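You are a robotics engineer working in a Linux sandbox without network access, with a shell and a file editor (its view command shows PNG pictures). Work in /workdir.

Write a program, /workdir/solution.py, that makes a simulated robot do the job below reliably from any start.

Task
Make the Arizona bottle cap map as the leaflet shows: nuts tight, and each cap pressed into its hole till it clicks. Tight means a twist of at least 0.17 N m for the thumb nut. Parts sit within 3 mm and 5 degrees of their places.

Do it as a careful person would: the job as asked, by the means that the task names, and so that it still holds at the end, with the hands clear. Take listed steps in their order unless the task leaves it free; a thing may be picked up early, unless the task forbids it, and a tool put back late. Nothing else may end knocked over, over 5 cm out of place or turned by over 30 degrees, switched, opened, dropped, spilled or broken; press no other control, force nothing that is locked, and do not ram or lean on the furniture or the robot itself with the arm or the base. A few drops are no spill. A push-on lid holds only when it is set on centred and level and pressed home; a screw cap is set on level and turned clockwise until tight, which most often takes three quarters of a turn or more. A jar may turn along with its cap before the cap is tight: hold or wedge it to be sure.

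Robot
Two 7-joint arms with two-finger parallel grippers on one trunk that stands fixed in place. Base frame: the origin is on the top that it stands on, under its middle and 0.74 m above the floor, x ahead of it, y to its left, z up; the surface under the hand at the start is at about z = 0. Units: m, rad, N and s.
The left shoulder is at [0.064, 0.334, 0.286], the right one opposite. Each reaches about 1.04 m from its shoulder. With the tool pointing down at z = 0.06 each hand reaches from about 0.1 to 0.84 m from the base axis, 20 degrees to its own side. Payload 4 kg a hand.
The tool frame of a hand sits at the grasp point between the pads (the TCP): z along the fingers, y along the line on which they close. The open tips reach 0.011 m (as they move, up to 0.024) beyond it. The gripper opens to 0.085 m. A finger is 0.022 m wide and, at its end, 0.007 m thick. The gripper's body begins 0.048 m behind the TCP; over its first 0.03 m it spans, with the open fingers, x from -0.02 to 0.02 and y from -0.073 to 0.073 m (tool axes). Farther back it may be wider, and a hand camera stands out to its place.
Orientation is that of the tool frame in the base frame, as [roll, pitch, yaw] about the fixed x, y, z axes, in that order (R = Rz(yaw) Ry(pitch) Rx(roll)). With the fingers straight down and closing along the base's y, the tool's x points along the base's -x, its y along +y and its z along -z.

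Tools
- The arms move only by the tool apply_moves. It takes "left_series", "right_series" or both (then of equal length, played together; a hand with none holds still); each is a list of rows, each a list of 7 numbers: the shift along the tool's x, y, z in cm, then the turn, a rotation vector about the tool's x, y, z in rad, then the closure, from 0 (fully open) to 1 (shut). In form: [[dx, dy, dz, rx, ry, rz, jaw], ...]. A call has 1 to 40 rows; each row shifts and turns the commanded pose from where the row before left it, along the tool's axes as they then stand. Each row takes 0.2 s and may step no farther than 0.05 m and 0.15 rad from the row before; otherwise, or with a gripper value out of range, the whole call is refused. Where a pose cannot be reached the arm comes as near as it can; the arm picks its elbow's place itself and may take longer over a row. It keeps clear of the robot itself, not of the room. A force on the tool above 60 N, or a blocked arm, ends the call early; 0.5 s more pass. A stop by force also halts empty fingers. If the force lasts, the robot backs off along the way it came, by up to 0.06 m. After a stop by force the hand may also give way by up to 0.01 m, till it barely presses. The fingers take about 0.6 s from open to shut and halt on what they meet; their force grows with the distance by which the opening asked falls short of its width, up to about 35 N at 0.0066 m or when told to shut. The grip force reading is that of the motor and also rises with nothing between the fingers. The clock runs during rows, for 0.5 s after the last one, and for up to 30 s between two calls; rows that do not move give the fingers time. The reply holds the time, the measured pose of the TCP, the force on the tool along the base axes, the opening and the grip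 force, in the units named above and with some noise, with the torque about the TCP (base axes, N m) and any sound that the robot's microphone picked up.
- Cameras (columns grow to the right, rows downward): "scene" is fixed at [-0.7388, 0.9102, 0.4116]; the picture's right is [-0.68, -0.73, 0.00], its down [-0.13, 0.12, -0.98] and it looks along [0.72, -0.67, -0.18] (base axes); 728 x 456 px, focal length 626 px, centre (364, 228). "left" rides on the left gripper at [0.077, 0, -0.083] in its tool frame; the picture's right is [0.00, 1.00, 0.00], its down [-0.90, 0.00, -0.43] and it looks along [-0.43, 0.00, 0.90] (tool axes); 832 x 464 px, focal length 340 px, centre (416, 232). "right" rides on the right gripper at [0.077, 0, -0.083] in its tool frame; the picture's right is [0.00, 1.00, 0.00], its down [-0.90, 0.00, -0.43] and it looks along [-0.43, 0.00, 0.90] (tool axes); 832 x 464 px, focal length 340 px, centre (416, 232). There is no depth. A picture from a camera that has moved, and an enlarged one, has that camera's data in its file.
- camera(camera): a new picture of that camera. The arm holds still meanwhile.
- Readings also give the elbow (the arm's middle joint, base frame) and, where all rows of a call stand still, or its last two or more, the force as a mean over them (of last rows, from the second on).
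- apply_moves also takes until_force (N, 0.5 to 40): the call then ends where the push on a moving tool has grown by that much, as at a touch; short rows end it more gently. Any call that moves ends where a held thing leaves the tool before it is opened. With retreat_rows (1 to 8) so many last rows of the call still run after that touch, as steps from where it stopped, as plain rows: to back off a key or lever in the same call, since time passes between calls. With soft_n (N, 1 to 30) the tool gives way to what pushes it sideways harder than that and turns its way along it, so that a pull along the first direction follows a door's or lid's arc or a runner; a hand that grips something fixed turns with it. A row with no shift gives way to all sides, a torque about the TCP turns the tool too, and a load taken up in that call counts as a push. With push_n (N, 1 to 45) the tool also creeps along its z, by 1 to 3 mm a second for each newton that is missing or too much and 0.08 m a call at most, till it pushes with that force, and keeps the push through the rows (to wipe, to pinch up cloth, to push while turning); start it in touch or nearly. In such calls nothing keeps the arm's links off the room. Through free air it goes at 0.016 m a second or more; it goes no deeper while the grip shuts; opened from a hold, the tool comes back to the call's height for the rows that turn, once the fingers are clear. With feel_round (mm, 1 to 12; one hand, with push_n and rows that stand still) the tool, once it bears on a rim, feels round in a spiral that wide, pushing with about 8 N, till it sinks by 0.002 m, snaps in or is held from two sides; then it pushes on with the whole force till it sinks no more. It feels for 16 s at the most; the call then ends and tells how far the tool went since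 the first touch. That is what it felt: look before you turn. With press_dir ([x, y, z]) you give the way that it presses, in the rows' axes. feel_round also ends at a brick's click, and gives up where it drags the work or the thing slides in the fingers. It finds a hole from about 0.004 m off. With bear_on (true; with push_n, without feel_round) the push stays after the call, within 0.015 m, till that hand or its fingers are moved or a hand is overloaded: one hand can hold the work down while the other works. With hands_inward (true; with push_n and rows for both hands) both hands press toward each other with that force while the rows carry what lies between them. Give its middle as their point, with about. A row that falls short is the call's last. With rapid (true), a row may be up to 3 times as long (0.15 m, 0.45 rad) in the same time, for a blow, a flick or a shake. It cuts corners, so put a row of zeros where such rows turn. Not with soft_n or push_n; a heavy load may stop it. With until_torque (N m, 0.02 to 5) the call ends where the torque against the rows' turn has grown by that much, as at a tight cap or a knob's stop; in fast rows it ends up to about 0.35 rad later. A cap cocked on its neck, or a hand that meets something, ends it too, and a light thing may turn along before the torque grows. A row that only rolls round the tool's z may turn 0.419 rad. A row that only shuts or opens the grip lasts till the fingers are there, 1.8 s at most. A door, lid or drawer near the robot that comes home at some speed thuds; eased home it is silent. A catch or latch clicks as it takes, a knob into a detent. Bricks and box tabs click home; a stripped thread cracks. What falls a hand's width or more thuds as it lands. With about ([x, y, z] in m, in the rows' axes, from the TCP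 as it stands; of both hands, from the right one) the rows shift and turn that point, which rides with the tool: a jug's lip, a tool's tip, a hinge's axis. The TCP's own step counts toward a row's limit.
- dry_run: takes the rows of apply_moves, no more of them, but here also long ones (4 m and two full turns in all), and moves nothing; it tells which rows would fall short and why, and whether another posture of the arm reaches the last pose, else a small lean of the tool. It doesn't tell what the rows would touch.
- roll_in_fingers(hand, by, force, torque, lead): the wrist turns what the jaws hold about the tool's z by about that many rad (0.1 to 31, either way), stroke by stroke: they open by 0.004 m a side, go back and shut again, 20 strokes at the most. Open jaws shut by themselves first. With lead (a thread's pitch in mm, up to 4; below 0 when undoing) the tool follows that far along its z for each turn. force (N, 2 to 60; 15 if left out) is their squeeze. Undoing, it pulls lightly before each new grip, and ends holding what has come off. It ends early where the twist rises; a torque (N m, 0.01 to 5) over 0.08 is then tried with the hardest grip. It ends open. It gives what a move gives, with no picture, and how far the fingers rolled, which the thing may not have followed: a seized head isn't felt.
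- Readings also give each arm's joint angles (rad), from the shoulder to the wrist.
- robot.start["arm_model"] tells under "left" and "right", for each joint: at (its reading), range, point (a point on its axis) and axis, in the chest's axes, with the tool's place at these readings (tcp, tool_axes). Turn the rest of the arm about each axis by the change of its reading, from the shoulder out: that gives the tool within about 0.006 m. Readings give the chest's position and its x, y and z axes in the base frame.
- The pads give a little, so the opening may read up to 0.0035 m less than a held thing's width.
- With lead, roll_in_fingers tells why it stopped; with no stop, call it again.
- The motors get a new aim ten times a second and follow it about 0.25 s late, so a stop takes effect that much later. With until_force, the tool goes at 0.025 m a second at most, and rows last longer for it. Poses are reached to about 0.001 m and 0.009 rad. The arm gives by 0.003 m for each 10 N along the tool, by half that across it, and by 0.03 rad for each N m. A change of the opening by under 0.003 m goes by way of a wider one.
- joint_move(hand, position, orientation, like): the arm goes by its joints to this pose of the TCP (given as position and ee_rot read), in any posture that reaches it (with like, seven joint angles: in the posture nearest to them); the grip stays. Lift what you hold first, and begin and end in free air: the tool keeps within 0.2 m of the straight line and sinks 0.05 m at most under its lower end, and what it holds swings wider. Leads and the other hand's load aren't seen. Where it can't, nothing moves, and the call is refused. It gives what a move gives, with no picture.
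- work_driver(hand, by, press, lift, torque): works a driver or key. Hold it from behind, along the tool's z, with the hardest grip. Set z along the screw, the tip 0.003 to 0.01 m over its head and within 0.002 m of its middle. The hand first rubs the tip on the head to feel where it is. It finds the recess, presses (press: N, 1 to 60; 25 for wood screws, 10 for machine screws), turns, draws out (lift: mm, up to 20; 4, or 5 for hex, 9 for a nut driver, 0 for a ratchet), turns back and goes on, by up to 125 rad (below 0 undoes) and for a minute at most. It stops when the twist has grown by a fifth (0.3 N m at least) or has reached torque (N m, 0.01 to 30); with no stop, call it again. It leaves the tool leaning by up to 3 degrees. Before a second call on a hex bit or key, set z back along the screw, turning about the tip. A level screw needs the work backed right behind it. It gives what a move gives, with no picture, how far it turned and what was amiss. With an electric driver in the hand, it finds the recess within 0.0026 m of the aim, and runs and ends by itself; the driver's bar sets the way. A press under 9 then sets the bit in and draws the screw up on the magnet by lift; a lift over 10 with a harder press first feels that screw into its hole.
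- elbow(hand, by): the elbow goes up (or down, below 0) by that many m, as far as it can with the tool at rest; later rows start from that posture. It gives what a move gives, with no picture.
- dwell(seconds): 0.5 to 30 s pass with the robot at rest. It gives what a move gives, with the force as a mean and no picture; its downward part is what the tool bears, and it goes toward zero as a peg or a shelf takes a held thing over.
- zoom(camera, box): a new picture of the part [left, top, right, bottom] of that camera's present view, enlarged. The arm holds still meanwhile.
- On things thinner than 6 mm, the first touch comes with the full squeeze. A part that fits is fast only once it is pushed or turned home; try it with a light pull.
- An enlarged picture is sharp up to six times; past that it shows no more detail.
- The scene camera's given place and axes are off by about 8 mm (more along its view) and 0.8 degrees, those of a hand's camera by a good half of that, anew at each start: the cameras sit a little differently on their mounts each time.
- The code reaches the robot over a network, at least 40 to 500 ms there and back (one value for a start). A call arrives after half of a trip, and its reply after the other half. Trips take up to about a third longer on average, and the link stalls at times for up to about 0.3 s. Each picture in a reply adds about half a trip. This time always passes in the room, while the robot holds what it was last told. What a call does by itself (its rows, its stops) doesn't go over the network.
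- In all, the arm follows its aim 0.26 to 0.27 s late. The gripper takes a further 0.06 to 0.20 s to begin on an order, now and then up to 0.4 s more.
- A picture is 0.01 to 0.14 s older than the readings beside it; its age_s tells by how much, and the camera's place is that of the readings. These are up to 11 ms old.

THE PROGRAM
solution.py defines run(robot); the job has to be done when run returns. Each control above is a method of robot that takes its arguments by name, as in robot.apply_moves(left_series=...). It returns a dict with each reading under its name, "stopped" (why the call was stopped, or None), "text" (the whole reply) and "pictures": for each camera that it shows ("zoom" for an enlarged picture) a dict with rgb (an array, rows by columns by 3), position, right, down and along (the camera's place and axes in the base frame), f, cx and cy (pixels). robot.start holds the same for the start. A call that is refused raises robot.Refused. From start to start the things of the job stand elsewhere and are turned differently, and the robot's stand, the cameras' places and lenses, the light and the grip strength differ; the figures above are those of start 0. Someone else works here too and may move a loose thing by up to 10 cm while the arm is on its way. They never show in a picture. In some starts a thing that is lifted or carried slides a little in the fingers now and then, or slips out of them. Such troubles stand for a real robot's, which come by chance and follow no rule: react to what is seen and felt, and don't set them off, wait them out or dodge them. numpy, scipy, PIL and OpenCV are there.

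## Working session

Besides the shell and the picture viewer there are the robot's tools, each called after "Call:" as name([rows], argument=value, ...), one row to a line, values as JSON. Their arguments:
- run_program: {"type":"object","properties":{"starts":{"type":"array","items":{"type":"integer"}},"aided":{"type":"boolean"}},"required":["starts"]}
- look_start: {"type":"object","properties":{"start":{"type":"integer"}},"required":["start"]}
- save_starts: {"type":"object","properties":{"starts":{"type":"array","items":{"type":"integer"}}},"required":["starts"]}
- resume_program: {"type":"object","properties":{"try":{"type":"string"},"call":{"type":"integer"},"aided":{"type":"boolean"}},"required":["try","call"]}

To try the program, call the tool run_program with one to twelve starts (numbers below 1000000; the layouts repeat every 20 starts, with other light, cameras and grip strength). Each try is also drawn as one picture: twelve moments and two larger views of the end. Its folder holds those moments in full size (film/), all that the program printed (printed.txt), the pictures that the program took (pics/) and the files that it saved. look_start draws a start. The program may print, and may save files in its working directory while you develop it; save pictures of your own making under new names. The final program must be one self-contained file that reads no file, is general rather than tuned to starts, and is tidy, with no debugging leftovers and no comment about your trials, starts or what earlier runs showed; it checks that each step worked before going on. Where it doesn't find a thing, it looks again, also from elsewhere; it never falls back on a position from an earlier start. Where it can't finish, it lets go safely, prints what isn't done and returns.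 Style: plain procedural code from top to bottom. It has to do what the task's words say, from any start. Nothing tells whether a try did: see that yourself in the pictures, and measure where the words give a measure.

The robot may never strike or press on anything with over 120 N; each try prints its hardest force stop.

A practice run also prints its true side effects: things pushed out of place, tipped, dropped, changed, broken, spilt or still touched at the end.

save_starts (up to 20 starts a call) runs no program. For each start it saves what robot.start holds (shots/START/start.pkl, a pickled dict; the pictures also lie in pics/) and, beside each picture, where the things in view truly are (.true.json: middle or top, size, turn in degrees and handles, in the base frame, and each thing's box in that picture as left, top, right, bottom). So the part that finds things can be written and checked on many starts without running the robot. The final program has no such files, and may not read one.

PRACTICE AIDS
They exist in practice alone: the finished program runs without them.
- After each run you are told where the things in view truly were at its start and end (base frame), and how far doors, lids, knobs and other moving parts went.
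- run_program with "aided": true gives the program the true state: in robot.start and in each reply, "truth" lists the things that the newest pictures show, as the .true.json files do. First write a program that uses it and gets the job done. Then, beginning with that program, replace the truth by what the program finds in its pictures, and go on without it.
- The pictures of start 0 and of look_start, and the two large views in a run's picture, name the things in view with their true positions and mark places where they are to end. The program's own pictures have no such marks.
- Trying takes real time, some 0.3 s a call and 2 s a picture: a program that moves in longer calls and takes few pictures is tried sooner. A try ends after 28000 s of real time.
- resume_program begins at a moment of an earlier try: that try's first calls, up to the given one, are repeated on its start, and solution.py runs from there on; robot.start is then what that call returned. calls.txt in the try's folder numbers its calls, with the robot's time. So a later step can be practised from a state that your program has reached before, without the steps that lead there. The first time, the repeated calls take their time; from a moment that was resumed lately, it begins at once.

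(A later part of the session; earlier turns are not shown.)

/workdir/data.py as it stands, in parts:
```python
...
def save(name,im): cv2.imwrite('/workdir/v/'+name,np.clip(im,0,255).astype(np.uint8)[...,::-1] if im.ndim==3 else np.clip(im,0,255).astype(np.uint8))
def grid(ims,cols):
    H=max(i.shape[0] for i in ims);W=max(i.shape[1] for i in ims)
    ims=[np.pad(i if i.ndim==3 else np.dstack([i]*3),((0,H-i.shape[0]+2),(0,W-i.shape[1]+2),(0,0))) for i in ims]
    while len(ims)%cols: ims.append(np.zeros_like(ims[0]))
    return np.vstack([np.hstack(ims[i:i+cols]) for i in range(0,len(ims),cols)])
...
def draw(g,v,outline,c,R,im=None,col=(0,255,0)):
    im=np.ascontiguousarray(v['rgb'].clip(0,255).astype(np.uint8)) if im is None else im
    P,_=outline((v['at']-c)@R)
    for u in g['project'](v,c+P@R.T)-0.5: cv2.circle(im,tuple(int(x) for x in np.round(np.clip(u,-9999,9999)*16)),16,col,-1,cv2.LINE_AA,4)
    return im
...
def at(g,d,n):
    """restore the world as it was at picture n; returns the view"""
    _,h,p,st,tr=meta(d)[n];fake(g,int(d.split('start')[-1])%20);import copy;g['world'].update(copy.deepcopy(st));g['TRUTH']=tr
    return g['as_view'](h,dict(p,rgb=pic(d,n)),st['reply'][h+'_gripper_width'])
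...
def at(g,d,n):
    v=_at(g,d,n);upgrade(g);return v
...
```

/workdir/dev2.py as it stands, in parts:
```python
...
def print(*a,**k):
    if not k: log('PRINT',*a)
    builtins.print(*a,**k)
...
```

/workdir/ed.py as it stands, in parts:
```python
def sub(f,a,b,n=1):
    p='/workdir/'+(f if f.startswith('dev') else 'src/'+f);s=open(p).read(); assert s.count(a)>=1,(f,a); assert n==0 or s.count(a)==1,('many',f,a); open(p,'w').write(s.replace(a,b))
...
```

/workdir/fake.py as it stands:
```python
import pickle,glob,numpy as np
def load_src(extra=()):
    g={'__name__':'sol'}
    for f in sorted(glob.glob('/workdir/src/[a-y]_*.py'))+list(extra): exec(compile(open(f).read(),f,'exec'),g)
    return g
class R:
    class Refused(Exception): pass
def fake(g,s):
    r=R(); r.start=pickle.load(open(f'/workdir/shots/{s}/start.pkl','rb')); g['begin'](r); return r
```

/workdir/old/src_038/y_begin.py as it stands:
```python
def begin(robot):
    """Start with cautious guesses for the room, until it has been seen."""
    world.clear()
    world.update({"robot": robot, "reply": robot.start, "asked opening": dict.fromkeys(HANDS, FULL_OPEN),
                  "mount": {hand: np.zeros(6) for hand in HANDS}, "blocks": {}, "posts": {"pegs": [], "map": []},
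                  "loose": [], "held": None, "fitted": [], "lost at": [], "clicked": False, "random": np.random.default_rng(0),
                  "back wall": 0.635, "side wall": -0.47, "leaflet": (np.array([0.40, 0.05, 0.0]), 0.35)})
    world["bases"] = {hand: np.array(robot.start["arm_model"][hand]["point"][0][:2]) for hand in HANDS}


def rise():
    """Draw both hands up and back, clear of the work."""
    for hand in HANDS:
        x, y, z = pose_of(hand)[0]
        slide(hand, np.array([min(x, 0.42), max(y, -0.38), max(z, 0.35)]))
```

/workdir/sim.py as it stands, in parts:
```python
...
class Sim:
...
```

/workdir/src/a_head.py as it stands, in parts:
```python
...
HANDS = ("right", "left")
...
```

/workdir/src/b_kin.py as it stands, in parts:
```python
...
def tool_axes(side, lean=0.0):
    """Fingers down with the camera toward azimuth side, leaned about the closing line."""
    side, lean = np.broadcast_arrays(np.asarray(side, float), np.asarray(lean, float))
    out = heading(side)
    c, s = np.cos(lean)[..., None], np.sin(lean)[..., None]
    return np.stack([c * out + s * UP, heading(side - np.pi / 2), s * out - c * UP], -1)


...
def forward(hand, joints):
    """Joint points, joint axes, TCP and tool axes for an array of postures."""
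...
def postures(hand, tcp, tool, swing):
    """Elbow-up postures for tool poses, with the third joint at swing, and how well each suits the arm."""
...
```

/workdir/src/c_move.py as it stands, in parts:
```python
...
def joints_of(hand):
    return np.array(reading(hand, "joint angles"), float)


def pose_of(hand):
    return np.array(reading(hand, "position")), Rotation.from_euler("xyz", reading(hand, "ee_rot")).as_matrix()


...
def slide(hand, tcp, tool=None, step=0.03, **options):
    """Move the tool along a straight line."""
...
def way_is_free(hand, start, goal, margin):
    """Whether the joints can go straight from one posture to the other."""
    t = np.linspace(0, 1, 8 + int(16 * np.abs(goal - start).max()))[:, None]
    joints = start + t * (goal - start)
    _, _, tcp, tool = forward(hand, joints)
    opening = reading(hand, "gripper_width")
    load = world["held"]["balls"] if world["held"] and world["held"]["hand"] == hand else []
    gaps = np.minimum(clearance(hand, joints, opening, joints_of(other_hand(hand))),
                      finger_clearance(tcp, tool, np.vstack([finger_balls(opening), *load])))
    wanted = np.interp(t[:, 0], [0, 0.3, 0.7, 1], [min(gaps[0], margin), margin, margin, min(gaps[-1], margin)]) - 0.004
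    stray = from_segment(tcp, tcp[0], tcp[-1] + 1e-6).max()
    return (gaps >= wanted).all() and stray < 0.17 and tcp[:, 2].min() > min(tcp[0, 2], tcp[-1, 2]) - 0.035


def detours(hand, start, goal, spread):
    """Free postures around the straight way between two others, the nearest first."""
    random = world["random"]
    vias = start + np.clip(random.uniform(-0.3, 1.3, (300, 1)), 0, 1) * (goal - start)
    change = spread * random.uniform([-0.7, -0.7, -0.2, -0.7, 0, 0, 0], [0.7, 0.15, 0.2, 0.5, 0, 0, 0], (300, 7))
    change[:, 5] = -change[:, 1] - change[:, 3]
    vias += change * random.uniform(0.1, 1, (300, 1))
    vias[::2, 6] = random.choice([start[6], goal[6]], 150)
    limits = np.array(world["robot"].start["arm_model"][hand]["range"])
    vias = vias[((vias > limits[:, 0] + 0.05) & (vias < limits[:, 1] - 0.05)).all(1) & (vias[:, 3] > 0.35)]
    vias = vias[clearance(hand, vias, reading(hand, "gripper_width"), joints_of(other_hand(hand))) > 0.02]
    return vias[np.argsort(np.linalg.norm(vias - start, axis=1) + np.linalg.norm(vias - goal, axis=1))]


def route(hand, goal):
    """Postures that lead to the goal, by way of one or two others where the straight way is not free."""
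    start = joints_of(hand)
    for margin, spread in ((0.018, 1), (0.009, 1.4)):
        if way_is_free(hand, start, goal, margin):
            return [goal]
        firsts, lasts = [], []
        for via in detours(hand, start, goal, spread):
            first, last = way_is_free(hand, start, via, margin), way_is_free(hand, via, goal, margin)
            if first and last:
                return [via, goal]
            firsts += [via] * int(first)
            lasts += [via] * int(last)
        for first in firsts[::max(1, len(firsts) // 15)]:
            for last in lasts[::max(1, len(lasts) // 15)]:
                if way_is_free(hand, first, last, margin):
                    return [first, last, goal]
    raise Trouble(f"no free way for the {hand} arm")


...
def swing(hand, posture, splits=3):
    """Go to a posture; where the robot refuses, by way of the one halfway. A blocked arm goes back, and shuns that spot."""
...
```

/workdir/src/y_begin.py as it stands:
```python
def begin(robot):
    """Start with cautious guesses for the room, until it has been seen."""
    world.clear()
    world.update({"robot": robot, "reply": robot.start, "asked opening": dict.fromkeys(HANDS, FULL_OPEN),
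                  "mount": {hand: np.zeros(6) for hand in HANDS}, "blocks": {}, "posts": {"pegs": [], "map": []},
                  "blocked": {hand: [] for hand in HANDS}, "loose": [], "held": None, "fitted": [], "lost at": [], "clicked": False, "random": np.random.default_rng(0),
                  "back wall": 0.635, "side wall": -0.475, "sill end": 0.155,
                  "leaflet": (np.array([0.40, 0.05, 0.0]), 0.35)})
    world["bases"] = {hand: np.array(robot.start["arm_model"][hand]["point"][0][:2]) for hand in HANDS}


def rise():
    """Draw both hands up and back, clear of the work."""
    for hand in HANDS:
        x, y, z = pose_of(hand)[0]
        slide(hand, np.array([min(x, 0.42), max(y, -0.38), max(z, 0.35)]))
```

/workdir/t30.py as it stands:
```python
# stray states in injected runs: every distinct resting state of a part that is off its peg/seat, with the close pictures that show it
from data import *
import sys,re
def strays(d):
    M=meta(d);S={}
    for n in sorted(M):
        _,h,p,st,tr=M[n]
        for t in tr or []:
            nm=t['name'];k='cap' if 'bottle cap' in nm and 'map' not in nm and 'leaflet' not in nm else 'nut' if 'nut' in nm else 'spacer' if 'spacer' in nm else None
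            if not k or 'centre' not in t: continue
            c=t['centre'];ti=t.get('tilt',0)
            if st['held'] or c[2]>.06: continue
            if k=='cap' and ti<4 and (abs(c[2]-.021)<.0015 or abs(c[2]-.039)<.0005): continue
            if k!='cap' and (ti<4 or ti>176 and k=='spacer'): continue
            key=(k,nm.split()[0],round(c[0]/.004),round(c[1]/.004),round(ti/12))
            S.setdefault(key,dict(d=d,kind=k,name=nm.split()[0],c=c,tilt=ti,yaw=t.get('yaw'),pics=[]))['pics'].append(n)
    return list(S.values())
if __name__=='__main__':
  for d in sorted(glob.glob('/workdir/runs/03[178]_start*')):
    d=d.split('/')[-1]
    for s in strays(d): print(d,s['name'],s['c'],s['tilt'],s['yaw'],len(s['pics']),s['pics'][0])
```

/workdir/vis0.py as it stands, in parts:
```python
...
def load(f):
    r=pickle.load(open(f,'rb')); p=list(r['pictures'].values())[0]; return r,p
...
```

```bash
cd /workdir; cat ed.py; cat > /tmp/e.py <<'EOF'
from ed import *
sub('src/c_move.py','''    wanted = np.interp(t[:, 0], [0, 0.3, 0.7, 1], [min(gaps[0], margin), margin, margin, min(gaps[-1], margin)]) - 0.004
''','''    first, last = np.minimum(gaps[[0, -1]], margin)
    wanted = np.interp(t[:, 0], [0, 0.3 if first > 0 else 0.7, 0.7, 1], [first, margin, margin, last]) - 0.004
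''')
sub('src/y_begin.py','''    """Draw both hands up and back, clear of the work."""
    for hand in HANDS:
        x, y, z = pose_of(hand)[0]
        slide(hand, np.array([min(x, 0.42), max(y, -0.38), max(z, 0.35)]))
''','''    """Draw both hands up and back, clear of the work, and bring the right elbow in from the wall."""
    for hand in HANDS:
        x, y, z = pose_of(hand)[0]
        slide(hand, np.array([min(x, 0.42), max(y, -0.35), max(z, 0.35)]))
    tcp, tool = pose_of("right")
    joints, awkward = postures("right", tcp[None], tool[None], 0.0)
    if np.isfinite(awkward[0]):
        swing("right", np.append(joints[0, :6], joints_of("right")[6]))
''')
EOF
PYTHONPATH=. python3 /tmp/e.py; python3 sim.py; python3 - <<'EOF'
import pickle,numpy as np
for s in range(20):
    r=pickle.load(open(f'/workdir/shots/{s}/start.pkl','rb'));print(s,r['left_position'],r['right_position'],r['right_joint angles'])
EOF
```

```text
def sub(f,a,b,n=1):
    p='/workdir/'+(f if f.startswith('dev') else 'src/'+f);s=open(p).read(); assert s.count(a)>=1,(f,a); assert n==0 or s.count(a)==1,('many',f,a); open(p,'w').write(s.replace(a,b))
def fn(f,name,new):
    import re
    p='/workdir/src/'+f;s=open(p).read();m=re.search(r'^def %s\(.*?(?=^def |\Z)'%name,s,re.S|re.M);assert m,name
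    open(p,'w').write(s[:m.start()]+(new.strip('\n')+'\n\n\n' if new.strip() else '')+s[m.end():])
0  174 0.018 right [ 0.17 -0.    0.02  1.49 -0.11  1.76  2.77] 163
1  156 0.041 right [-2.24 -0.77 -1.28  1.68 -0.74  1.69 -2.18] 0
2  191 0.007 right [ 0.18  0.39  0.82  1.41 -0.29  1.46 -2.5 ] 0
3 no free way for the right arm 11 0.082 left [ 0.43  0.54 -0.32  1.04  0.16  1.58  2.44] 7
4 no free way for the right arm 7 0.072 right [ 0.81  0.26  1.23  1.63 -0.25  1.42 -2.69] 0
5  153 0.008 right [-0.95  0.23 -1.4   1.66  0.23  1.45  2.67] 0
6  159 0.051 right [-0.22  0.04  0.31  1.68 -0.01  1.43 -2.61] 0
7  144 0.028 right [ 0.03  0.06  0.49  1.7  -0.03  1.39 -2.67] 0
8 no free way for the right arm 7 0.066 right [ 0.62  0.33  1.1   1.49 -0.29  1.5  -2.66] 0
9  175 0.017 right [ 0.17 -0.    0.02  1.49 -0.11  1.76  2.77] 164
10  153 -0.003 right [-0.78  0.28 -1.33  1.61  0.27  1.46  2.57] 0
11 no free way for the right arm 5 0.034 right [ 0.52  0.32  0.99  1.65 -0.27  1.33 -2.62] 0
12  174 0.051 right [ 0.19  0.05  0.02  1.5  -0.12  1.76  2.77] 162
13 no free way for the right arm 5 0.038 right [ 0.61  0.4   1.21  1.52 -0.37  1.48 -2.53] 0
14 no free way for the right arm 7 0.104 right [ 0.8   0.3   1.22  1.59 -0.29  1.45 -2.7 ] 2
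15  189 0.078 right [ 0.59  0.19  0.82  1.52 -0.11  1.48 -2.86] 23
16 no free way for the right arm 9 0.040 right [ 0.75  0.15  0.99  1.62 -0.13  1.44 -2.9 ] 4
17  190 0.073 right [ 0.37  0.39  0.85  1.61 -0.31  1.28 -2.61] 0
18  172 -0.002 right [-0.68  0.33 -1.28  1.65  0.32  1.4   2.5 ] 0
19 no free way for the right arm 5 0.041 right [ 0.55  0.33  1.04  1.66 -0.3   1.32 -2.59] 0
0 [0.3752, -0.027, 0.2527] [0.4666, -0.5039, 0.3098] [0.099, 0.372, 0.742, 1.473, -0.253, 1.395, -2.489]
1 [0.3758, 0.023, 0.2675] [0.421, -0.3437, 0.2867] [-2.243, -0.792, -1.299, 1.733, -0.759, 1.646, -2.162]
2 [0.5414, -0.0474, 0.3378] [0.4908, -0.5109, 0.3235] [0.108, 0.443, 0.815, 1.354, -0.319, 1.477, -2.456]
3 [0.5421, 0.0376, 0.3375] [0.5302, -0.3699, 0.2441] [0.511, 0.564, 0.976, 1.527, -0.476, 1.306, -2.621]
4 [0.5424, 0.0342, 0.3183] [0.4395, -0.3843, 0.3164] [0.759, 0.307, 1.208, 1.649, -0.291, 1.386, -2.655]
5 [0.4498, 0.0957, 0.3115] [0.3782, -0.2613, 0.3343] [-0.939, 0.241, -1.391, 1.703, 0.241, 1.4, 2.653]
6 [0.3718, -0.0574, 0.2553] [0.3468, -0.518, 0.3531] [-0.267, 0.07, 0.344, 1.642, -0.024, 1.435, -2.527]
7 [0.5387, -0.0712, 0.3207] [0.3663, -0.4977, 0.3359] [-0.031, 0.094, 0.529, 1.677, -0.049, 1.382, -2.574]
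8 [0.4575, 0.0461, 0.2639] [0.4811, -0.4019, 0.3482] [0.543, 0.387, 1.075, 1.426, -0.339, 1.527, -2.627]
9 [0.5431, -0.0155, 0.2982] [0.38, -0.4989, 0.2613] [0.012, 0.19, 0.6, 1.831, -0.117, 1.155, -2.513]
10 [0.4458, 0.1128, 0.3234] [0.3918, -0.2409, 0.3337] [-0.771, 0.291, -1.319, 1.66, 0.286, 1.412, 2.559]
11 [0.3665, 0.0858, 0.34] [0.4599, -0.4259, 0.2787] [0.459, 0.367, 0.976, 1.653, -0.316, 1.292, -2.567]
12 [0.5425, -0.0306, 0.3033] [0.4379, -0.4754, 0.28] [0.195, 0.298, 0.752, 1.665, -0.213, 1.26, -2.543]
13 [0.4451, 0.1147, 0.2983] [0.4873, -0.431, 0.322] [0.504, 0.469, 1.169, 1.461, -0.431, 1.492, -2.482]
14 [0.3754, 0.025, 0.2661] [0.5108, -0.3709, 0.2962] [0.595, 0.508, 1.112, 1.478, -0.456, 1.435, -2.616]
15 [0.5434, -0.0044, 0.3266] [0.448, -0.4849, 0.3323] [0.264, 0.323, 0.906, 1.497, -0.255, 1.443, -2.492]
16 [0.4507, 0.0917, 0.2512] [0.5144, -0.3588, 0.2687] [0.518, 0.473, 0.901, 1.531, -0.377, 1.319, -2.719]
17 [0.5431, -0.0186, 0.3086] [0.4932, -0.4344, 0.2501] [0.321, 0.452, 0.834, 1.602, -0.349, 1.244, -2.564]
18 [0.5366, 0.0859, 0.2638] [0.3994, -0.2279, 0.2994] [-0.658, 0.351, -1.26, 1.719, 0.344, 1.326, 2.471]
19 [0.3693, 0.0709, 0.3421] [0.4579, -0.4284, 0.274] [0.482, 0.38, 1.023, 1.669, -0.339, 1.285, -2.534]Traceback (most recent call last):
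  File "/tmp/e.py", line 2, in <module>
    sub('src/c_move.py','''    wanted = np.interp(t[:, 0], [0, 0.3, 0.7, 1], [min(gaps[0], margin), margin, margin, min(gaps[-1], margin)]) - 0.004
    ~~~^^^^^^^^^^^^^^^^^^^^^^^^^^^^^^^^^^^^^^^^^^^^^^^^^^^^^^^^^^^^^^^^^^^^^^^^^^^^^^^^^^^^^^^^^^^^^^^^^^^^^^^^^^^^^^^^^^^^^^^^^^^^^^^^^^^^^^^^^^^^
    ''','''    first, last = np.minimum(gaps[[0, -1]], margin)
    ^^^^^^^^^^^^^^^^^^^^^^^^^^^^^^^^^^^^^^^^^^^^^^^^^^^^^^^^^^
        wanted = np.interp(t[:, 0], [0, 0.3 if first > 0 else 0.7, 0.7, 1], [first, margin, margin, last]) - 0.004
        ^^^^^^^^^^^^^^^^^^^^^^^^^^^^^^^^^^^^^^^^^^^^^^^^^^^^^^^^^^^^^^^^^^^^^^^^^^^^^^^^^^^^^^^^^^^^^^^^^^^^^^^^^^
    ''')
    ^^^^
  File "/workdir/ed.py", line 2, in sub
    p='/workdir/'+(f if f.startswith('dev') else 'src/'+f);s=open(p).read(); assert s.count(a)>=1,(f,a); assert n==0 or s.count(a)==1,('many',f,a); open(p,'w').write(s.replace(a,b))
                                                             ~~~~^^^
FileNotFoundError: [Errno 2] No such file or directory: '/workdir/src/src/c_move.py'
```

```bash
cd /workdir; cat > /tmp/e.py <<'EOF'
from ed import *
sub('c_move.py','''    wanted = np.interp(t[:, 0], [0, 0.3, 0.7, 1], [min(gaps[0], margin), margin, margin, min(gaps[-1], margin)]) - 0.004
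''','''    first, last = np.minimum(gaps[[0, -1]], margin)
    wanted = np.interp(t[:, 0], [0, 0.3 if first > 0 else 0.7, 0.7, 1], [first, margin, margin, last]) - 0.004
''')
EOF
PYTHONPATH=. python3 /tmp/e.py; python3 sim.py; cat > /tmp/t.py <<'EOF'
from sim import *
g=load_src();W=g['world'];g['snap']=lambda *a:None
for s in (3,4,13,16):
    r=Sim(g,pickle.load(open(f'shots/{s}/start.pkl','rb')));g['begin'](r);g['rise']()
    a=g['joints_of']('right');b=np.append(g['REST']['right'][:6],a[6]);o=g['joints_of']('left')
    tcp,tool=g['pose_of']('right');v=g['postures']('right',tcp[None],tool[None],0.)[0][0];v[6]=a[6]
    t=np.linspace(0,1,11)[:,None]
    print(a.round(2),v.round(2))
    for x,y in ((a,b),(a,v),(v,b)): print(g['clearance']('right',x+t*(y-x),.085,o).round(3))
EOF
PYTHONPATH=. python3 /tmp/t.py
```

```text
0  174 0.018 right [ 0.17 -0.    0.02  1.49 -0.11  1.76  2.77] 163
1  156 0.041 right [-2.24 -0.77 -1.28  1.68 -0.74  1.69 -2.18] 0
2  191 0.007 right [ 0.18  0.39  0.82  1.41 -0.29  1.46 -2.5 ] 0
3 no free way for the right arm 11 0.082 left [ 0.43  0.54 -0.32  1.04  0.16  1.58  2.44] 7
4 no free way for the right arm 7 0.072 right [ 0.81  0.26  1.23  1.63 -0.25  1.42 -2.69] 0
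5  153 0.008 right [-0.95  0.23 -1.4   1.66  0.23  1.45  2.67] 0
6  159 0.051 right [-0.22  0.04  0.31  1.68 -0.01  1.43 -2.61] 0
7  144 0.028 right [ 0.03  0.06  0.49  1.7  -0.03  1.39 -2.67] 0
8 no free way for the right arm 7 0.066 right [ 0.62  0.33  1.1   1.49 -0.29  1.5  -2.66] 0
9  175 0.017 right [ 0.17 -0.    0.02  1.49 -0.11  1.76  2.77] 164
10  153 -0.003 right [-0.78  0.28 -1.33  1.61  0.27  1.46  2.57] 0
11 no free way for the right arm 5 0.034 right [ 0.52  0.32  0.99  1.65 -0.27  1.33 -2.62] 0
12  174 0.051 right [ 0.19  0.05  0.02  1.5  -0.12  1.76  2.77] 162
13 no free way for the right arm 5 0.038 right [ 0.61  0.4   1.21  1.52 -0.37  1.48 -2.53] 0
14 no free way for the right arm 7 0.104 right [ 0.8   0.3   1.22  1.59 -0.29  1.45 -2.7 ] 2
15  189 0.078 right [ 0.59  0.19  0.82  1.52 -0.11  1.48 -2.86] 23
16 no free way for the right arm 9 0.040 right [ 0.75  0.15  0.99  1.62 -0.13  1.44 -2.9 ] 4
17  190 0.073 right [ 0.37  0.39  0.85  1.61 -0.31  1.28 -2.61] 0
18  157 -0.002 right [-0.68  0.33 -1.28  1.65  0.32  1.4   2.5 ] 0
19 no free way for the right arm 5 0.041 right [ 0.55  0.33  1.04  1.66 -0.3   1.32 -2.59] 0Traceback (most recent call last):
  File "/tmp/t.py", line 1, in <module>
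    from sim import *
  File "/workdir/sim.py", line 2, in <module>
    from data import *
  File "/workdir/data.py", line 2, in <module>
    import json,cv2
ModuleNotFoundError: No module named 'cv2'
```

```bash
cd /workdir; cat > py <<'EOF'
#!/bin/bash
cd /workdir; PYTHONPATH=/workdir:$PYTHONPATH exec python3 "$@"
EOF
chmod +x py; ./py /tmp/t.py
```

```text
[ 0.82  0.18  1.13  1.62 -0.16  1.45 -2.81] [-0.11  0.12  0.    1.59  0.    1.43 -2.81]
[ 0.028  0.023  0.018  0.009  0.001 -0.005 -0.008 -0.007 -0.001  0.01   0.024]
[0.028 0.028 0.027 0.026 0.026 0.026 0.023 0.019 0.014 0.01  0.007]
[0.007 0.01  0.012 0.014 0.016 0.017 0.018 0.019 0.021 0.023 0.024]
[ 0.86  0.21  1.25  1.61 -0.2   1.46 -2.74] [-0.14  0.12  0.    1.59  0.    1.43 -2.74]
[ 0.018  0.014  0.008 -0.002 -0.008 -0.009 -0.008 -0.007 -0.002  0.008  0.022]
[0.018 0.017 0.016 0.015 0.015 0.014 0.015 0.015 0.014 0.01  0.006]
[0.006 0.009 0.012 0.014 0.016 0.018 0.019 0.02  0.022 0.019 0.022]
[ 0.9   0.24  1.31  1.62 -0.23  1.47 -2.71] [-0.14  0.12  0.    1.59 -0.    1.43 -2.71]
[ 0.019  0.014  0.007 -0.004 -0.011 -0.012 -0.008 -0.007 -0.002  0.007  0.02 ]
[0.019 0.017 0.016 0.015 0.014 0.014 0.015 0.016 0.014 0.01  0.006]
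[0.006 0.009 0.012 0.014 0.016 0.018 0.019 0.02  0.022 0.017 0.02 ]
[ 0.75  0.15  0.99  1.62 -0.13  1.44 -2.9 ] [-0.08  0.12  0.    1.59  0.    1.43 -2.9 ]
[ 0.038  0.03   0.018  0.007 -0.    -0.005 -0.007 -0.006  0.     0.011  0.024]
[0.038 0.036 0.034 0.031 0.029 0.026 0.022 0.018 0.015 0.011 0.008]
[0.008 0.01  0.012 0.014 0.015 0.016 0.017 0.018 0.02  0.022 0.024]
```

```bash
cd /workdir; cat > /tmp/e.py <<'EOF'
from ed import *
sub('c_move.py','''    first, last = np.minimum(gaps[[0, -1]], margin)
    wanted = np.interp(t[:, 0], [0, 0.3 if first > 0 else 0.7, 0.7, 1], [first, margin, margin, last]) - 0.004
''','''    wanted = np.interp(t[:, 0], [0, 0.3, 0.7, 1], [min(gaps[0], margin), margin, margin, min(gaps[-1], margin)]) - 0.004
''')
sub('c_move.py','''    """Free postures around the straight way between two others, the nearest first."""''','''    """Free postures around the straight way between two others, the nearest first, and last the start with its elbow upright."""''')
sub('c_move.py','''    return vias[np.argsort(np.linalg.norm(vias - start, axis=1) + np.linalg.norm(vias - goal, axis=1))]
''','''    upright, awkward = postures(hand, *forward(hand, start)[2:], 0.0)
    upright[:, 6] = start[6]
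    order = np.argsort(np.linalg.norm(vias - start, axis=1) + np.linalg.norm(vias - goal, axis=1))
    return [*vias[order], *upright[np.isfinite(awkward)]]
''')
sub('c_move.py','''((0.018, 1), (0.009, 1.4))''','''((0.018, 1), (0.009, 1.4), (0.005, 1.4))''')
sub('y_begin.py','max(y, -0.38)','max(y, -0.36)')
EOF
./py /tmp/e.py; python3 sim.py
```

```text
0  175 0.018 right [ 0.17 -0.    0.02  1.49 -0.11  1.76  2.77] 164
1  156 0.041 right [-2.24 -0.77 -1.28  1.68 -0.74  1.69 -2.18] 0
2  191 0.011 right [ 0.19  0.39  0.82  1.41 -0.28  1.46 -2.51] 0
3  191 0.061 right [ 0.15 -0.15  0.33  1.5  -0.06  1.51 -2.85] 35
4  187 0.054 right [ 0.17  0.06 -0.02  1.52 -0.12  1.78  2.79] 175
5  153 0.008 right [-0.95  0.23 -1.4   1.66  0.23  1.45  2.67] 0
6  145 0.050 right [-0.22  0.04  0.31  1.68 -0.01  1.43 -2.61] 0
7  160 0.026 right [ 0.03  0.06  0.49  1.7  -0.03  1.39 -2.67] 0
8  187 0.056 right [ 0.17  0.06 -0.02  1.52 -0.12  1.78  2.79] 175
9  161 0.017 right [ 0.17 -0.    0.02  1.49 -0.11  1.76  2.77] 150
10  153 -0.003 right [-0.78  0.28 -1.33  1.61  0.27  1.46  2.57] 0
11  170 0.039 right [ 0.53  0.31  0.99  1.65 -0.27  1.32 -2.64] 0
12  175 0.051 right [ 0.19  0.05  0.02  1.5  -0.12  1.76  2.77] 163
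13  186 0.039 right [ 0.6   0.41  1.2   1.51 -0.39  1.48 -2.53] 0
14  187 0.094 right [ 0.19  0.11 -0.02  1.53 -0.13  1.79  2.79] 174
15  190 0.075 right [ 0.5   0.1   0.67  1.52 -0.09  1.49 -2.92] 27
16  159 0.004 right [ 0.2  -0.14  0.37  1.63 -0.05  1.4  -2.9 ] 18
17  190 0.074 right [ 0.51  0.1   0.69  1.52 -0.09  1.5  -2.92] 27
18  172 -0.002 right [-0.68  0.33 -1.28  1.65  0.32  1.4   2.5 ] 0
19  185 0.046 right [ 0.56  0.33  1.04  1.66 -0.29  1.32 -2.61] 0
```

```bash
cd /workdir; cat > /tmp/e.py <<'EOF'
from ed import *
sub('y_begin.py','max(y, -0.36)','max(y, -0.32)')
sub('c_move.py','''((0.018, 1), (0.009, 1.4), (0.005, 1.4))''','''((0.018, 1), (0.013, 1.4), (0.007, 1.4))''')
EOF
./py /tmp/e.py; python3 sim.py
```

```text
0 no free way for the right arm 11 0.031 right [ 0.17  0.33  0.74  1.51 -0.22  1.39 -2.56] 0
1  156 0.040 right [-2.22 -0.77 -1.27  1.68 -0.74  1.7  -2.2 ] 0
2 no free way for the right arm 12 0.013 right [ 0.19  0.39  0.82  1.41 -0.29  1.46 -2.52] 0
3 no free way for the right arm 11 0.082 left [ 0.43  0.54 -0.32  1.04  0.16  1.58  2.44] 7
4 no free way for the right arm 8 0.079 left [ 0.46  0.39 -0.35  1.25  0.13  1.52  2.34] 7
5  153 0.008 right [-0.95  0.23 -1.4   1.66  0.23  1.45  2.67] 0
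6  146 0.052 right [-0.22  0.03  0.31  1.68 -0.01  1.43 -2.62] 0
7 no free way for the right arm 11 0.028 right [ 0.03  0.06  0.49  1.7  -0.03  1.38 -2.68] 0
8 no free way for the right arm 8 0.074 right [ 0.64  0.34  1.09  1.48 -0.3   1.5  -2.69] 0
9 no free way for the right arm 12 0.035 right [ 0.08  0.15  0.58  1.83 -0.09  1.19 -2.61] 0
10  153 -0.003 right [-0.78  0.28 -1.33  1.61  0.27  1.46  2.57] 0
11  171 0.043 right [ 0.54  0.32  0.99  1.66 -0.28  1.32 -2.64] 0
12 no free way for the right arm 11 0.080 right [ 0.59  0.12  0.65  1.61 -0.07  1.43 -3.08] 5
13 no free way for the right arm 7 0.043 right [ 0.6   0.42  1.2   1.5  -0.39  1.48 -2.54] 0
14 no free way for the right arm 7 0.104 right [ 0.91  0.3   1.23  1.6  -0.28  1.45 -2.8 ] 2
15 no free way for the right arm 11 0.087 left [ 0.65  0.59 -0.01  0.95  0.01  1.6   2.48] 7
16 no free way for the right arm 9 0.042 right [ 0.85  0.15  0.97  1.62 -0.12  1.44 -3.01] 4
17 no free way for the right arm 11 0.081 right [ 0.39  0.4   0.85  1.62 -0.31  1.27 -2.62] 0
18  172 -0.002 right [-0.68  0.33 -1.28  1.65  0.32  1.4   2.5 ] 0
19 no free way for the right arm 6 0.051 right [ 0.57  0.33  1.04  1.67 -0.3   1.31 -2.61] 0
```

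```bash
cd /workdir; ./py /tmp/t.py; cat > /tmp/t2.py <<'EOF'
from sim import *
g=load_src();W=g['world'];g['snap']=lambda *a:None
r=Sim(g,pickle.load(open(f'shots/3/start.pkl','rb')));g['begin'](r)
print(r.start['arm_model']['right']['point'])
for j1 in (-1,-.5,-.2,0,.2,.5,1):
  for j2 in (0,.12,-.2):
    c,rad,_,_=g['arm_balls']('right',np.array([j1,j2,0,1.59,0,1.43,0]));print(j1,j2,(g['from_room'](c)-rad).round(3),c[0,2])
EOF
./py /tmp/t2.py
```

```text
[ 0.96  0.17  1.13  1.62 -0.16  1.45 -2.96] [ 0.02  0.12  0.    1.6   0.    1.43 -2.96]
[ 0.046  0.035  0.024  0.01  -0.001 -0.009 -0.012 -0.011 -0.004  0.008  0.024]
[0.046 0.043 0.04  0.037 0.034 0.032 0.029 0.025 0.02  0.016 0.012]
[0.012 0.012 0.012 0.012 0.012 0.013 0.014 0.015 0.018 0.021 0.024]
[ 1.05  0.2   1.25  1.62 -0.19  1.45 -2.92] [ 0.02  0.11  0.    1.6   0.    1.43 -2.92]
[ 0.052  0.04   0.029  0.014  0.001 -0.008 -0.012 -0.012 -0.006  0.007  0.024]
[0.052 0.048 0.045 0.041 0.037 0.034 0.031 0.027 0.021 0.017 0.012]
[0.012 0.012 0.012 0.012 0.012 0.013 0.014 0.015 0.018 0.021 0.024]
[ 1.08  0.23  1.32  1.62 -0.22  1.46 -2.88] [ 0.03  0.12  0.    1.6   0.    1.43 -2.88]
[ 0.057  0.044  0.032  0.018  0.003 -0.007 -0.012 -0.012 -0.006  0.006  0.024]
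[0.057 0.052 0.048 0.044 0.04  0.036 0.032 0.028 0.022 0.017 0.012]
[0.012 0.012 0.012 0.012 0.012 0.013 0.014 0.015 0.018 0.021 0.024]
[ 0.85  0.15  0.97  1.62 -0.12  1.44 -3.01] [ 0.02  0.12  0.    1.6   0.    1.43 -3.01]
[ 0.04   0.03   0.018  0.006 -0.002 -0.008 -0.01  -0.008 -0.002  0.009  0.024]
[0.04  0.038 0.035 0.033 0.031 0.029 0.026 0.023 0.019 0.016 0.012]
[0.012 0.012 0.012 0.012 0.012 0.013 0.014 0.015 0.018 0.021 0.024]
[[0.06, -0.33, -0.1283], [0.0626, -0.3347, 0.0], [0.1637, -0.2853, 0.1779], [0.2638, -0.2251, 0.353], [0.4406, -0.3196, 0.2956], [0.5295, -0.3702, 0.2679], [0.5298, -0.37, 0.1004]]
-1 0 [[ 0.07   0.022  0.017  0.015  0.045 -0.008 -0.062 -0.104 -0.177 -0.173]] [ 0.0556 -0.3329  0.5383]
-1 0.12 [[ 0.066  0.006 -0.008 -0.018  0.003 -0.05  -0.079 -0.144 -0.217 -0.209]] [ 0.0719 -0.3583  0.5365]
-1 -0.2 [[ 0.08   0.049  0.059  0.068  0.102  0.063  0.009 -0.055 -0.102 -0.106]] [ 0.0284 -0.2907  0.5332]
-0.5 0 [[ 0.069  0.02   0.015  0.013  0.043  0.019  0.01  -0.018 -0.063 -0.057]] [ 0.0575 -0.3347  0.5383]
-0.5 0.12 [[ 0.067  0.011  0.001 -0.006  0.019 -0.003 -0.006 -0.041 -0.085 -0.077]] [ 0.084  -0.3492  0.5365]
-0.5 -0.2 [[ 0.075  0.036  0.039  0.043  0.076  0.06   0.034  0.01  -0.02  -0.019]] [ 0.0135 -0.3107  0.5332]
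-0.2 0 [[0.069 0.019 0.015 0.012 0.043 0.041 0.055 0.048 0.026 0.033]] [ 0.059  -0.3353  0.5383]
-0.2 0.12 [[0.068 0.016 0.009 0.004 0.033 0.036 0.052 0.038 0.016 0.024]] [ 0.0886 -0.3413  0.5365]
-0.2 -0.2 [[0.072 0.027 0.025 0.023 0.059 0.058 0.054 0.053 0.043 0.049]] [ 0.0098 -0.3253  0.5332]
0 0 [[0.069 0.019 0.015 0.012 0.043 0.056 0.083 0.094 0.038 0.087]] [ 0.0601 -0.3354  0.5383]
0 0.12 [[0.069 0.02  0.015 0.011 0.043 0.061 0.093 0.086 0.072 0.096]] [ 0.0903 -0.3354  0.5365]
0 -0.2 [[0.07  0.02  0.015 0.01  0.043 0.056 0.068 0.081 0.071 0.085]] [ 0.0099 -0.3354  0.5332]
0.2 0 [[0.069 0.019 0.015 0.012 0.043 0.072 0.109 0.098 0.041 0.089]] [ 0.0611 -0.3353  0.5383]
0.2 0.12 [[0.07  0.023 0.021 0.019 0.053 0.078 0.127 0.089 0.072 0.125]] [ 0.0907 -0.3293  0.5365]
0.2 -0.2 [[ 0.068  0.014  0.005 -0.002  0.026  0.055  0.082  0.107  0.076  0.089]] [ 0.012  -0.3452  0.5332]
0.5 0 [[0.069 0.02  0.015 0.013 0.043 0.092 0.137 0.118 0.058 0.101]] [ 0.0626 -0.3347  0.5383]
0.5 0.12 [[0.072 0.029 0.03  0.031 0.067 0.104 0.15  0.106 0.076 0.128]] [ 0.0892 -0.3202  0.5365]
0.5 -0.2 [[ 0.066  0.006 -0.009 -0.02   0.003  0.054  0.102  0.144  0.098  0.11 ]] [ 0.0186 -0.3588  0.5332]
1 0 [[0.07  0.022 0.017 0.014 0.045 0.115 0.182 0.189 0.144 0.173]] [ 0.0646 -0.3329  0.5383]
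1 0.12 [[0.075 0.038 0.042 0.047 0.083 0.144 0.21  0.18  0.145 0.184]] [ 0.0809 -0.3075  0.5365]
1 -0.2 [[ 0.064 -0.002 -0.025 -0.039 -0.025  0.053  0.129  0.195  0.174  0.185]] [ 0.0375 -0.3752  0.5332]
```

```bash
cd /workdir; cat > /tmp/e.py <<'EOF'
from ed import *
sub('c_move.py','''postures(hand, *forward(hand, start)[2:], 0.0)''','''postures(hand, forward(hand, start)[2], tool_axes([0.0]), 0.0)''')
sub('y_begin.py','max(y, -0.32)','max(y, -0.34)')
EOF
./py /tmp/e.py; python3 sim.py;python3 -c "
import pickle;print(pickle.load(open('shots/3/start.pkl','rb'))['arm_model']['right']['range'])"
```

```text
0  175 0.016 right [ 0.04  0.01 -0.02  1.49 -0.09  1.66  2.77] 166
1  156 0.041 right [-2.24 -0.77 -1.28  1.68 -0.74  1.69 -2.19] 0
2  177 0.010 right [ 0.18  0.39  0.82  1.41 -0.29  1.46 -2.51] 0
3  176 0.059 right [-0.13 -0.42 -0.01  1.47 -0.05  1.62 -2.31] 112
4  187 0.047 right [ 0.07  0.04  0.03  1.5  -0.11  1.75  2.79] 176
5  153 0.008 right [-0.95  0.23 -1.4   1.66  0.23  1.45  2.67] 0
6  145 0.053 right [-0.22  0.03  0.3   1.68 -0.01  1.43 -2.62] 0
7  176 0.025 right [ 0.02  0.06  0.5   1.7  -0.03  1.39 -2.66] 0
8  172 0.043 right [ 0.11  0.11 -0.01  1.47 -0.11  1.72  2.78] 146
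9  177 0.015 right [ 0.04  0.01 -0.02  1.49 -0.09  1.66  2.77] 168
10  153 -0.003 right [-0.78  0.28 -1.33  1.61  0.27  1.46  2.57] 0
11  170 0.044 right [ 0.55  0.31  0.99  1.65 -0.27  1.32 -2.65] 0
12  176 0.048 right [ 0.05  0.08 -0.03  1.5  -0.1   1.66  2.77] 166
13  171 0.043 right [ 0.07  0.04  0.    1.49 -0.1   1.7   2.77] 161
14  172 0.084 right [ 0.07  0.14 -0.03  1.51 -0.12  1.65  2.77] 161
15  175 0.074 right [ 0.09  0.1   0.    1.49 -0.12  1.7   2.77] 164
16  174 0.012 right [-0.03  0.12  0.    1.59  0.    1.43 -2.95] 23
17  176 0.072 right [ 0.09  0.1   0.    1.49 -0.12  1.7   2.77] 165
18  172 -0.002 right [-0.68  0.33 -1.28  1.65  0.32  1.4   2.5 ] 0
19  171 0.047 right [ 0.56  0.33  1.04  1.67 -0.3   1.31 -2.6 ] 0
[[-3.05433, 3.05433], [-2.19911, 2.19911], [-3.05433, 3.05433], [0.03491, 2.53073], [-3.05433, 3.05433], [-2.04204, 2.04204], [-3.05433, 3.05433]]
```

```bash
cd /workdir; cat t26.py t29.py; time python3 t26.py; time python3 t29.py
```

```text
from data import *
g=load_src();W=g['world'];UP=g['UP']
def layout(s):
    fake(g,s);S=pickle.load(open('/workdir/scenes.pkl','rb'))[s]
    for k in ('leaflet','side wall','back wall'): W[k]=S[k]
    T=truth(s);pl=[t for t in T if 'plaque' in t['name']][0];cu=[t for t in T if 'cutout' in t['name']][0]
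    W['blocks']['tray']=S['blocks']['tray'];c=np.array([*cu['centre'][:2],np.radians(cu['yaw'])])
    W['blocks']['rest']=(c,g['CUTOUT_BOUNDS'],.038);g['set_cutout'](np.append(c[:2],.044),g['about_z'](c[2]))
    upgrade(g);p=np.array([*pl['centre'][:2],np.radians(pl['yaw'])]);g['set_map'](np.append(g['placed'](p,g['MAP_ON_PLAQUE']),p[2]))
if __name__=='__main__':
  for s in range(20):
    layout(s);W['fitted']=[('spacer',k) for k in range(3)];g['set_map'](W['map'])
    try: p=g['plan_cutout']();r='%s %.2f put %.2f'%(p['hand'],p['cost'],p['put']['cost'])
    except g['Trouble'] as t: r='NONE'
    print(s,W['map'].round(2),g['flat_pose'](*W['cutout']).round(2),'leaflet',W['leaflet'][0].round(2),r)
from t26 import *
import time
for s in range(20):
    layout(s);bad=[];t=time.time();vias=0
    W['reply']=dict(W['reply']);worst=0
    for name,place in sorted(g['STEPS'],key=lambda st:(['spacer','cutout','nut'].index(st[0]) if st[0] in('spacer','cutout','nut') else 3+(st[0]=='blue'),g['seat_of'](*st)[1])):
        if name!='cutout':
            kind=g['kind_of'](name);seat=g['seat_of'](name,place)
            c={h:g['put_costs'](h,kind,seat,g['LEANS'][:1])[0] for h in g['HANDS']}
            try:
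                p=g['plan_above'](kind,seat);worst=max(worst,p['cost'])
                if kind=='nut':
                    st=g['plan_roll'](p)[1]
                    if st<2.5: bad.append(('stroke',place,round(st,1)))
            except g['Trouble']: bad.append((name,place,'ABOVE'))
            if min(c.values())>1.2: bad.append((name,place,round(min(c.values()),1)))
        W['fitted'].append((name,place));g['set_map'](W['map'])
    print(s,round(worst,2),bad,end='; ')
0 [ 0.28  0.05 -1.54] [ 0.26  0.32 -1.48] leaflet [ 0.43  0.05 -0.02] right 1.01 put 0.09
1 [ 0.32  0.11 -1.43] [ 0.31  0.38 -1.66] leaflet [0.48 0.1  0.02] left 1.44 put 0.22
2 [ 0.38  0.05 -1.61] [ 0.37  0.32 -1.48] leaflet [0.53 0.05 0.  ] left 1.07 put 0.18
3 [ 0.34  0.12 -1.69] [ 0.33  0.43 -1.36] leaflet [0.54 0.12 0.  ] left 1.18 put 0.19
4 [ 0.22  0.1  -1.57] [ 0.28  0.39 -1.1 ] leaflet [0.48 0.1  0.02] left 1.83 put 0.15
5 [ 0.33  0.11 -1.59] [ 0.33  0.38 -1.48] leaflet [0.49 0.07 0.02] left 1.29 put 0.20
6 [ 0.33  0.02 -1.68] [ 0.38  0.29 -1.71] leaflet [0.53 0.   0.02] right 1.01 put 0.09
7 [ 0.32  0.06 -1.5 ] [ 0.33  0.32 -1.5 ] leaflet [0.48 0.05 0.  ] right 1.08 put 0.10
8 [ 0.34  0.1  -1.57] [ 0.3   0.38 -2.04] leaflet [0.48 0.1  0.  ] left 1.40 put 0.04
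9 [ 0.29  0.05 -1.57] [ 0.25  0.3  -1.48] leaflet [0.44 0.04 0.  ] right 1.01 put 0.09
10 [ 0.33  0.13 -1.48] [ 0.28  0.42 -1.57] leaflet [0.47 0.1  0.  ] left 1.54 put 0.23
11 [0.25 0.12 1.62] [ 0.38  0.38 -1.55] leaflet [0.53 0.1  0.  ] left 1.14 put 0.31
12 [ 0.32  0.   -1.68] [ 0.29  0.31 -1.76] leaflet [0.48 0.02 0.02] right 1.00 put 0.10
13 [ 0.34  0.1  -1.57] [ 0.32  0.36 -1.64] leaflet [0.48 0.1  0.  ] right 1.30 put 0.09
14 [ 0.36  0.06 -1.47] [ 0.35  0.34 -1.55] leaflet [0.53 0.05 0.  ] left 1.19 put 0.19
15 [ 0.37  0.02 -1.62] [ 0.38  0.27 -1.59] leaflet [ 0.53 -0.    0.  ] right 1.02 put 0.10
16 [ 0.39  0.15 -1.57] [ 0.36  0.42 -1.48] leaflet [0.53 0.15 0.  ] left 1.01 put 0.17
17 [0.34 0.07 1.71] [ 0.38  0.33 -1.57] leaflet [0.53 0.05 0.  ] left 0.91 put 0.07
18 [0.35 0.11 1.69] [ 0.38  0.38 -1.69] leaflet [0.53 0.09 0.02] left 0.87 put 0.05
19 [ 0.32  0.13 -1.5 ] [ 0.33  0.38 -1.57] leaflet [0.48 0.1  0.  ] left 1.27 put 0.24
0 0.26 []; 1 0.36 []; 2 0.21 []; 3 0.21 []; 4 0.46 [('stroke', 2, 1.8)]; 5 0.28 []; 6 0.24 []; 7 0.22 []; 8 0.22 []; 9 0.23 []; 10 0.27 []; 11 0.21 []; 12 0.25 []; 13 0.22 []; 14 0.22 []; 15 0.21 []; 16 0.21 []; 17 0.21 []; 18 0.27 []; 19 0.22 []; 
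real	0m47.296s
user	0m47.376s
sys	0m0.064s

real	1m18.214s
user	1m18.311s
sys	0m0.044s
```

```bash
cd /workdir; cat t31.py; cat > /tmp/t.py <<'EOF'
from data import *
g=load_src();C=pickle.load(open('cases.pkl','rb'));W=g['world']
ims=[]
for i in [52,53,55,57,97,99,102,104,106,108,110,112]:
    c=C[i];v=at(g,c['d'],c['n']);H=g['placed'](W['map'],g['HOLES'],.039);k=np.linalg.norm(H-c['c'],axis=1).argmin()
    best=None
    for a in np.arange(8)*np.pi/4:
        ax=np.cos(.3)*g['UP']+np.sin(.3)*g['heading'](a)
        r=g['fit_outline']([v],g['part_outline']('cap'),np.array(c['c']),g['with_axis'](ax),np.array([.01,.01,.001,.1,.1,.1]),(.003,.0015,.0008))
        if best is None or r[2]>best[2]: best=r
    tcp,tool=g['pose_of'](v['hand'])
    print(i,c['d'],c['n'],c['name'],'off',(1000*(np.array(c['c'])-H[k])).round(1),'tilt',c['tilt'],'fit',(1000*(best[0]-H[k])).round(1),best[1][:,2].round(2),round(best[2],2),'tool x',tool[:2,0].round(2))
    im=draw(g,v,g['part_outline']('cap'),best[0],best[1]);u=g['project'](v,H[k]).astype(int);h=170
    im=np.pad(im,((h,h),(h,h),(0,0)))[u[1]:u[1]+2*h,u[0]:u[0]+2*h];ims.append(im)
save('a.png',grid(ims,4))
EOF
./py /tmp/t.py
```

```text
# cases: close pictures of odd-lying parts, with truth
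from t30 import *
g=load_src();W=g['world']
def cases(dirs,per=4):
    out=[]
    for d in dirs:
        for s in strays(d):
            if s['tilt']<6: continue
            good=[]
            for n in s['pics']:
                _,h,p,st,tr=meta(d)[n]
                if p['f']<500: continue
                v=g['mounted'](p,st['mount'][h]);c=np.array(s['c']);u=g['project'](v,c);r=.018*p['f']/((c-v['at'])@v['axes'][:,2])
                if r>35 and r<u[0]<832-r and r<u[1]<464-r: good.append(n)
            good=good[::max(1,len(good)//per)][:per]
            for n in good:
                t=min((t for t in meta(d)[n][4] if t['name'].startswith(s['name'])),key=lambda t:np.linalg.norm(np.subtract(t['centre'],s['c'])))
                out.append(dict(d=d,n=n,kind=s['kind'],name=s['name'],c=np.array(t['centre']),tilt=t['tilt']))
    return out
if __name__=='__main__':
    C=cases(['031_start12','031_start17','037_start1','037_start2','037_start8','037_start17','038_start6','038_start13','038_start14','038_start18'],3)
    pickle.dump(C,open('cases.pkl','wb'));print(len(C))
    ims=[]
    for i,c in enumerate(C):
        v=at(g,c['d'],c['n']);u=g['project'](v,c['c']);r=.024*v['f']/((c['c']-v['at'])@v['axes'][:,2])
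        im=cv2.warpAffine(v['rgb'],np.array([[75/r,0,75-u[0]*75/r],[0,75/r,75-u[1]*75/r]]),(150,150),flags=cv2.INTER_AREA).astype(np.uint8).copy()
        cv2.putText(im,'%d t%d'%(i,c['tilt']),(2,12),0,.42,(0,255,0),1);ims.append(im)
    save('a.png',grid(ims,11))
52 037_start1 507 red off [-2.2 -1.5  1. ] tilt 21 fit [-2.1 -1.4  0.8] [0.3  0.2  0.93] 0.71 tool x [-1. -0.]
53 037_start1 527 red off [-2.2 -1.5  1. ] tilt 21 fit [ 1.1 -1.6  1. ] [-0.19  0.19  0.96] 0.49 tool x [ 0.26 -0.97]
55 037_start1 610 red off [-2.2 -2.5  1. ] tilt 15 fit [-1.8 -1.5  0.7] [0.2  0.18 0.96] 0.63 tool x [-0.68 -0.72]
57 037_start1 826 red off [-1.6 -1.9  1. ] tilt 17 fit [-1.8 -1.4  0.1] [0.18 0.14 0.97] 0.7 tool x [0.83 0.54]
97 038_start13 660 yellow off [-2.4 -1.6  1. ] tilt 11 fit [-2.5 -0.9  0.9] [ 0.2  -0.    0.98] 0.64 tool x [-0.71  0.71]
99 038_start14 640 red off [3.5 2.4 0. ] tilt 17 fit [ 3.2  1.9 -0.3] [-0.19 -0.19  0.96] 0.58 tool x [-0.71 -0.71]
102 038_start14 543 red off [2.6 2.2 0. ] tilt 16 fit [ 2.7  1.9 -0.3] [-0.13 -0.16  0.98] 0.57 tool x [-0.86 -0.5 ]
104 038_start14 600 red off [2.4 1.5 0. ] tilt 17 fit [ 2.2  2.1 -0.1] [-0.21 -0.15  0.97] 0.61 tool x [-0.7  -0.71]
106 038_start18 706 white off [3.2 2.  0. ] tilt 17 fit [ 2.8  1.3 -0.9] [-0.22 -0.19  0.96] 0.72 tool x [-0.71  0.71]
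108 038_start18 573 white off [2.4 2.2 0. ] tilt 18 fit [ 2.7  1.6 -1. ] [-0.23 -0.21  0.95] 0.74 tool x [-0.71  0.71]
110 038_start18 753 white off [3.3 2.2 0. ] tilt 20 fit [ 3.   1.4 -0.6] [-0.26 -0.22  0.94] 0.72 tool x [-0.7   0.71]
112 038_start18 955 white off [2.3 1.  0. ] tilt 20 fit [ 2.9  0.7 -0.7] [-0.28 -0.2   0.94] 0.73 tool x [-0.71  0.71]
```

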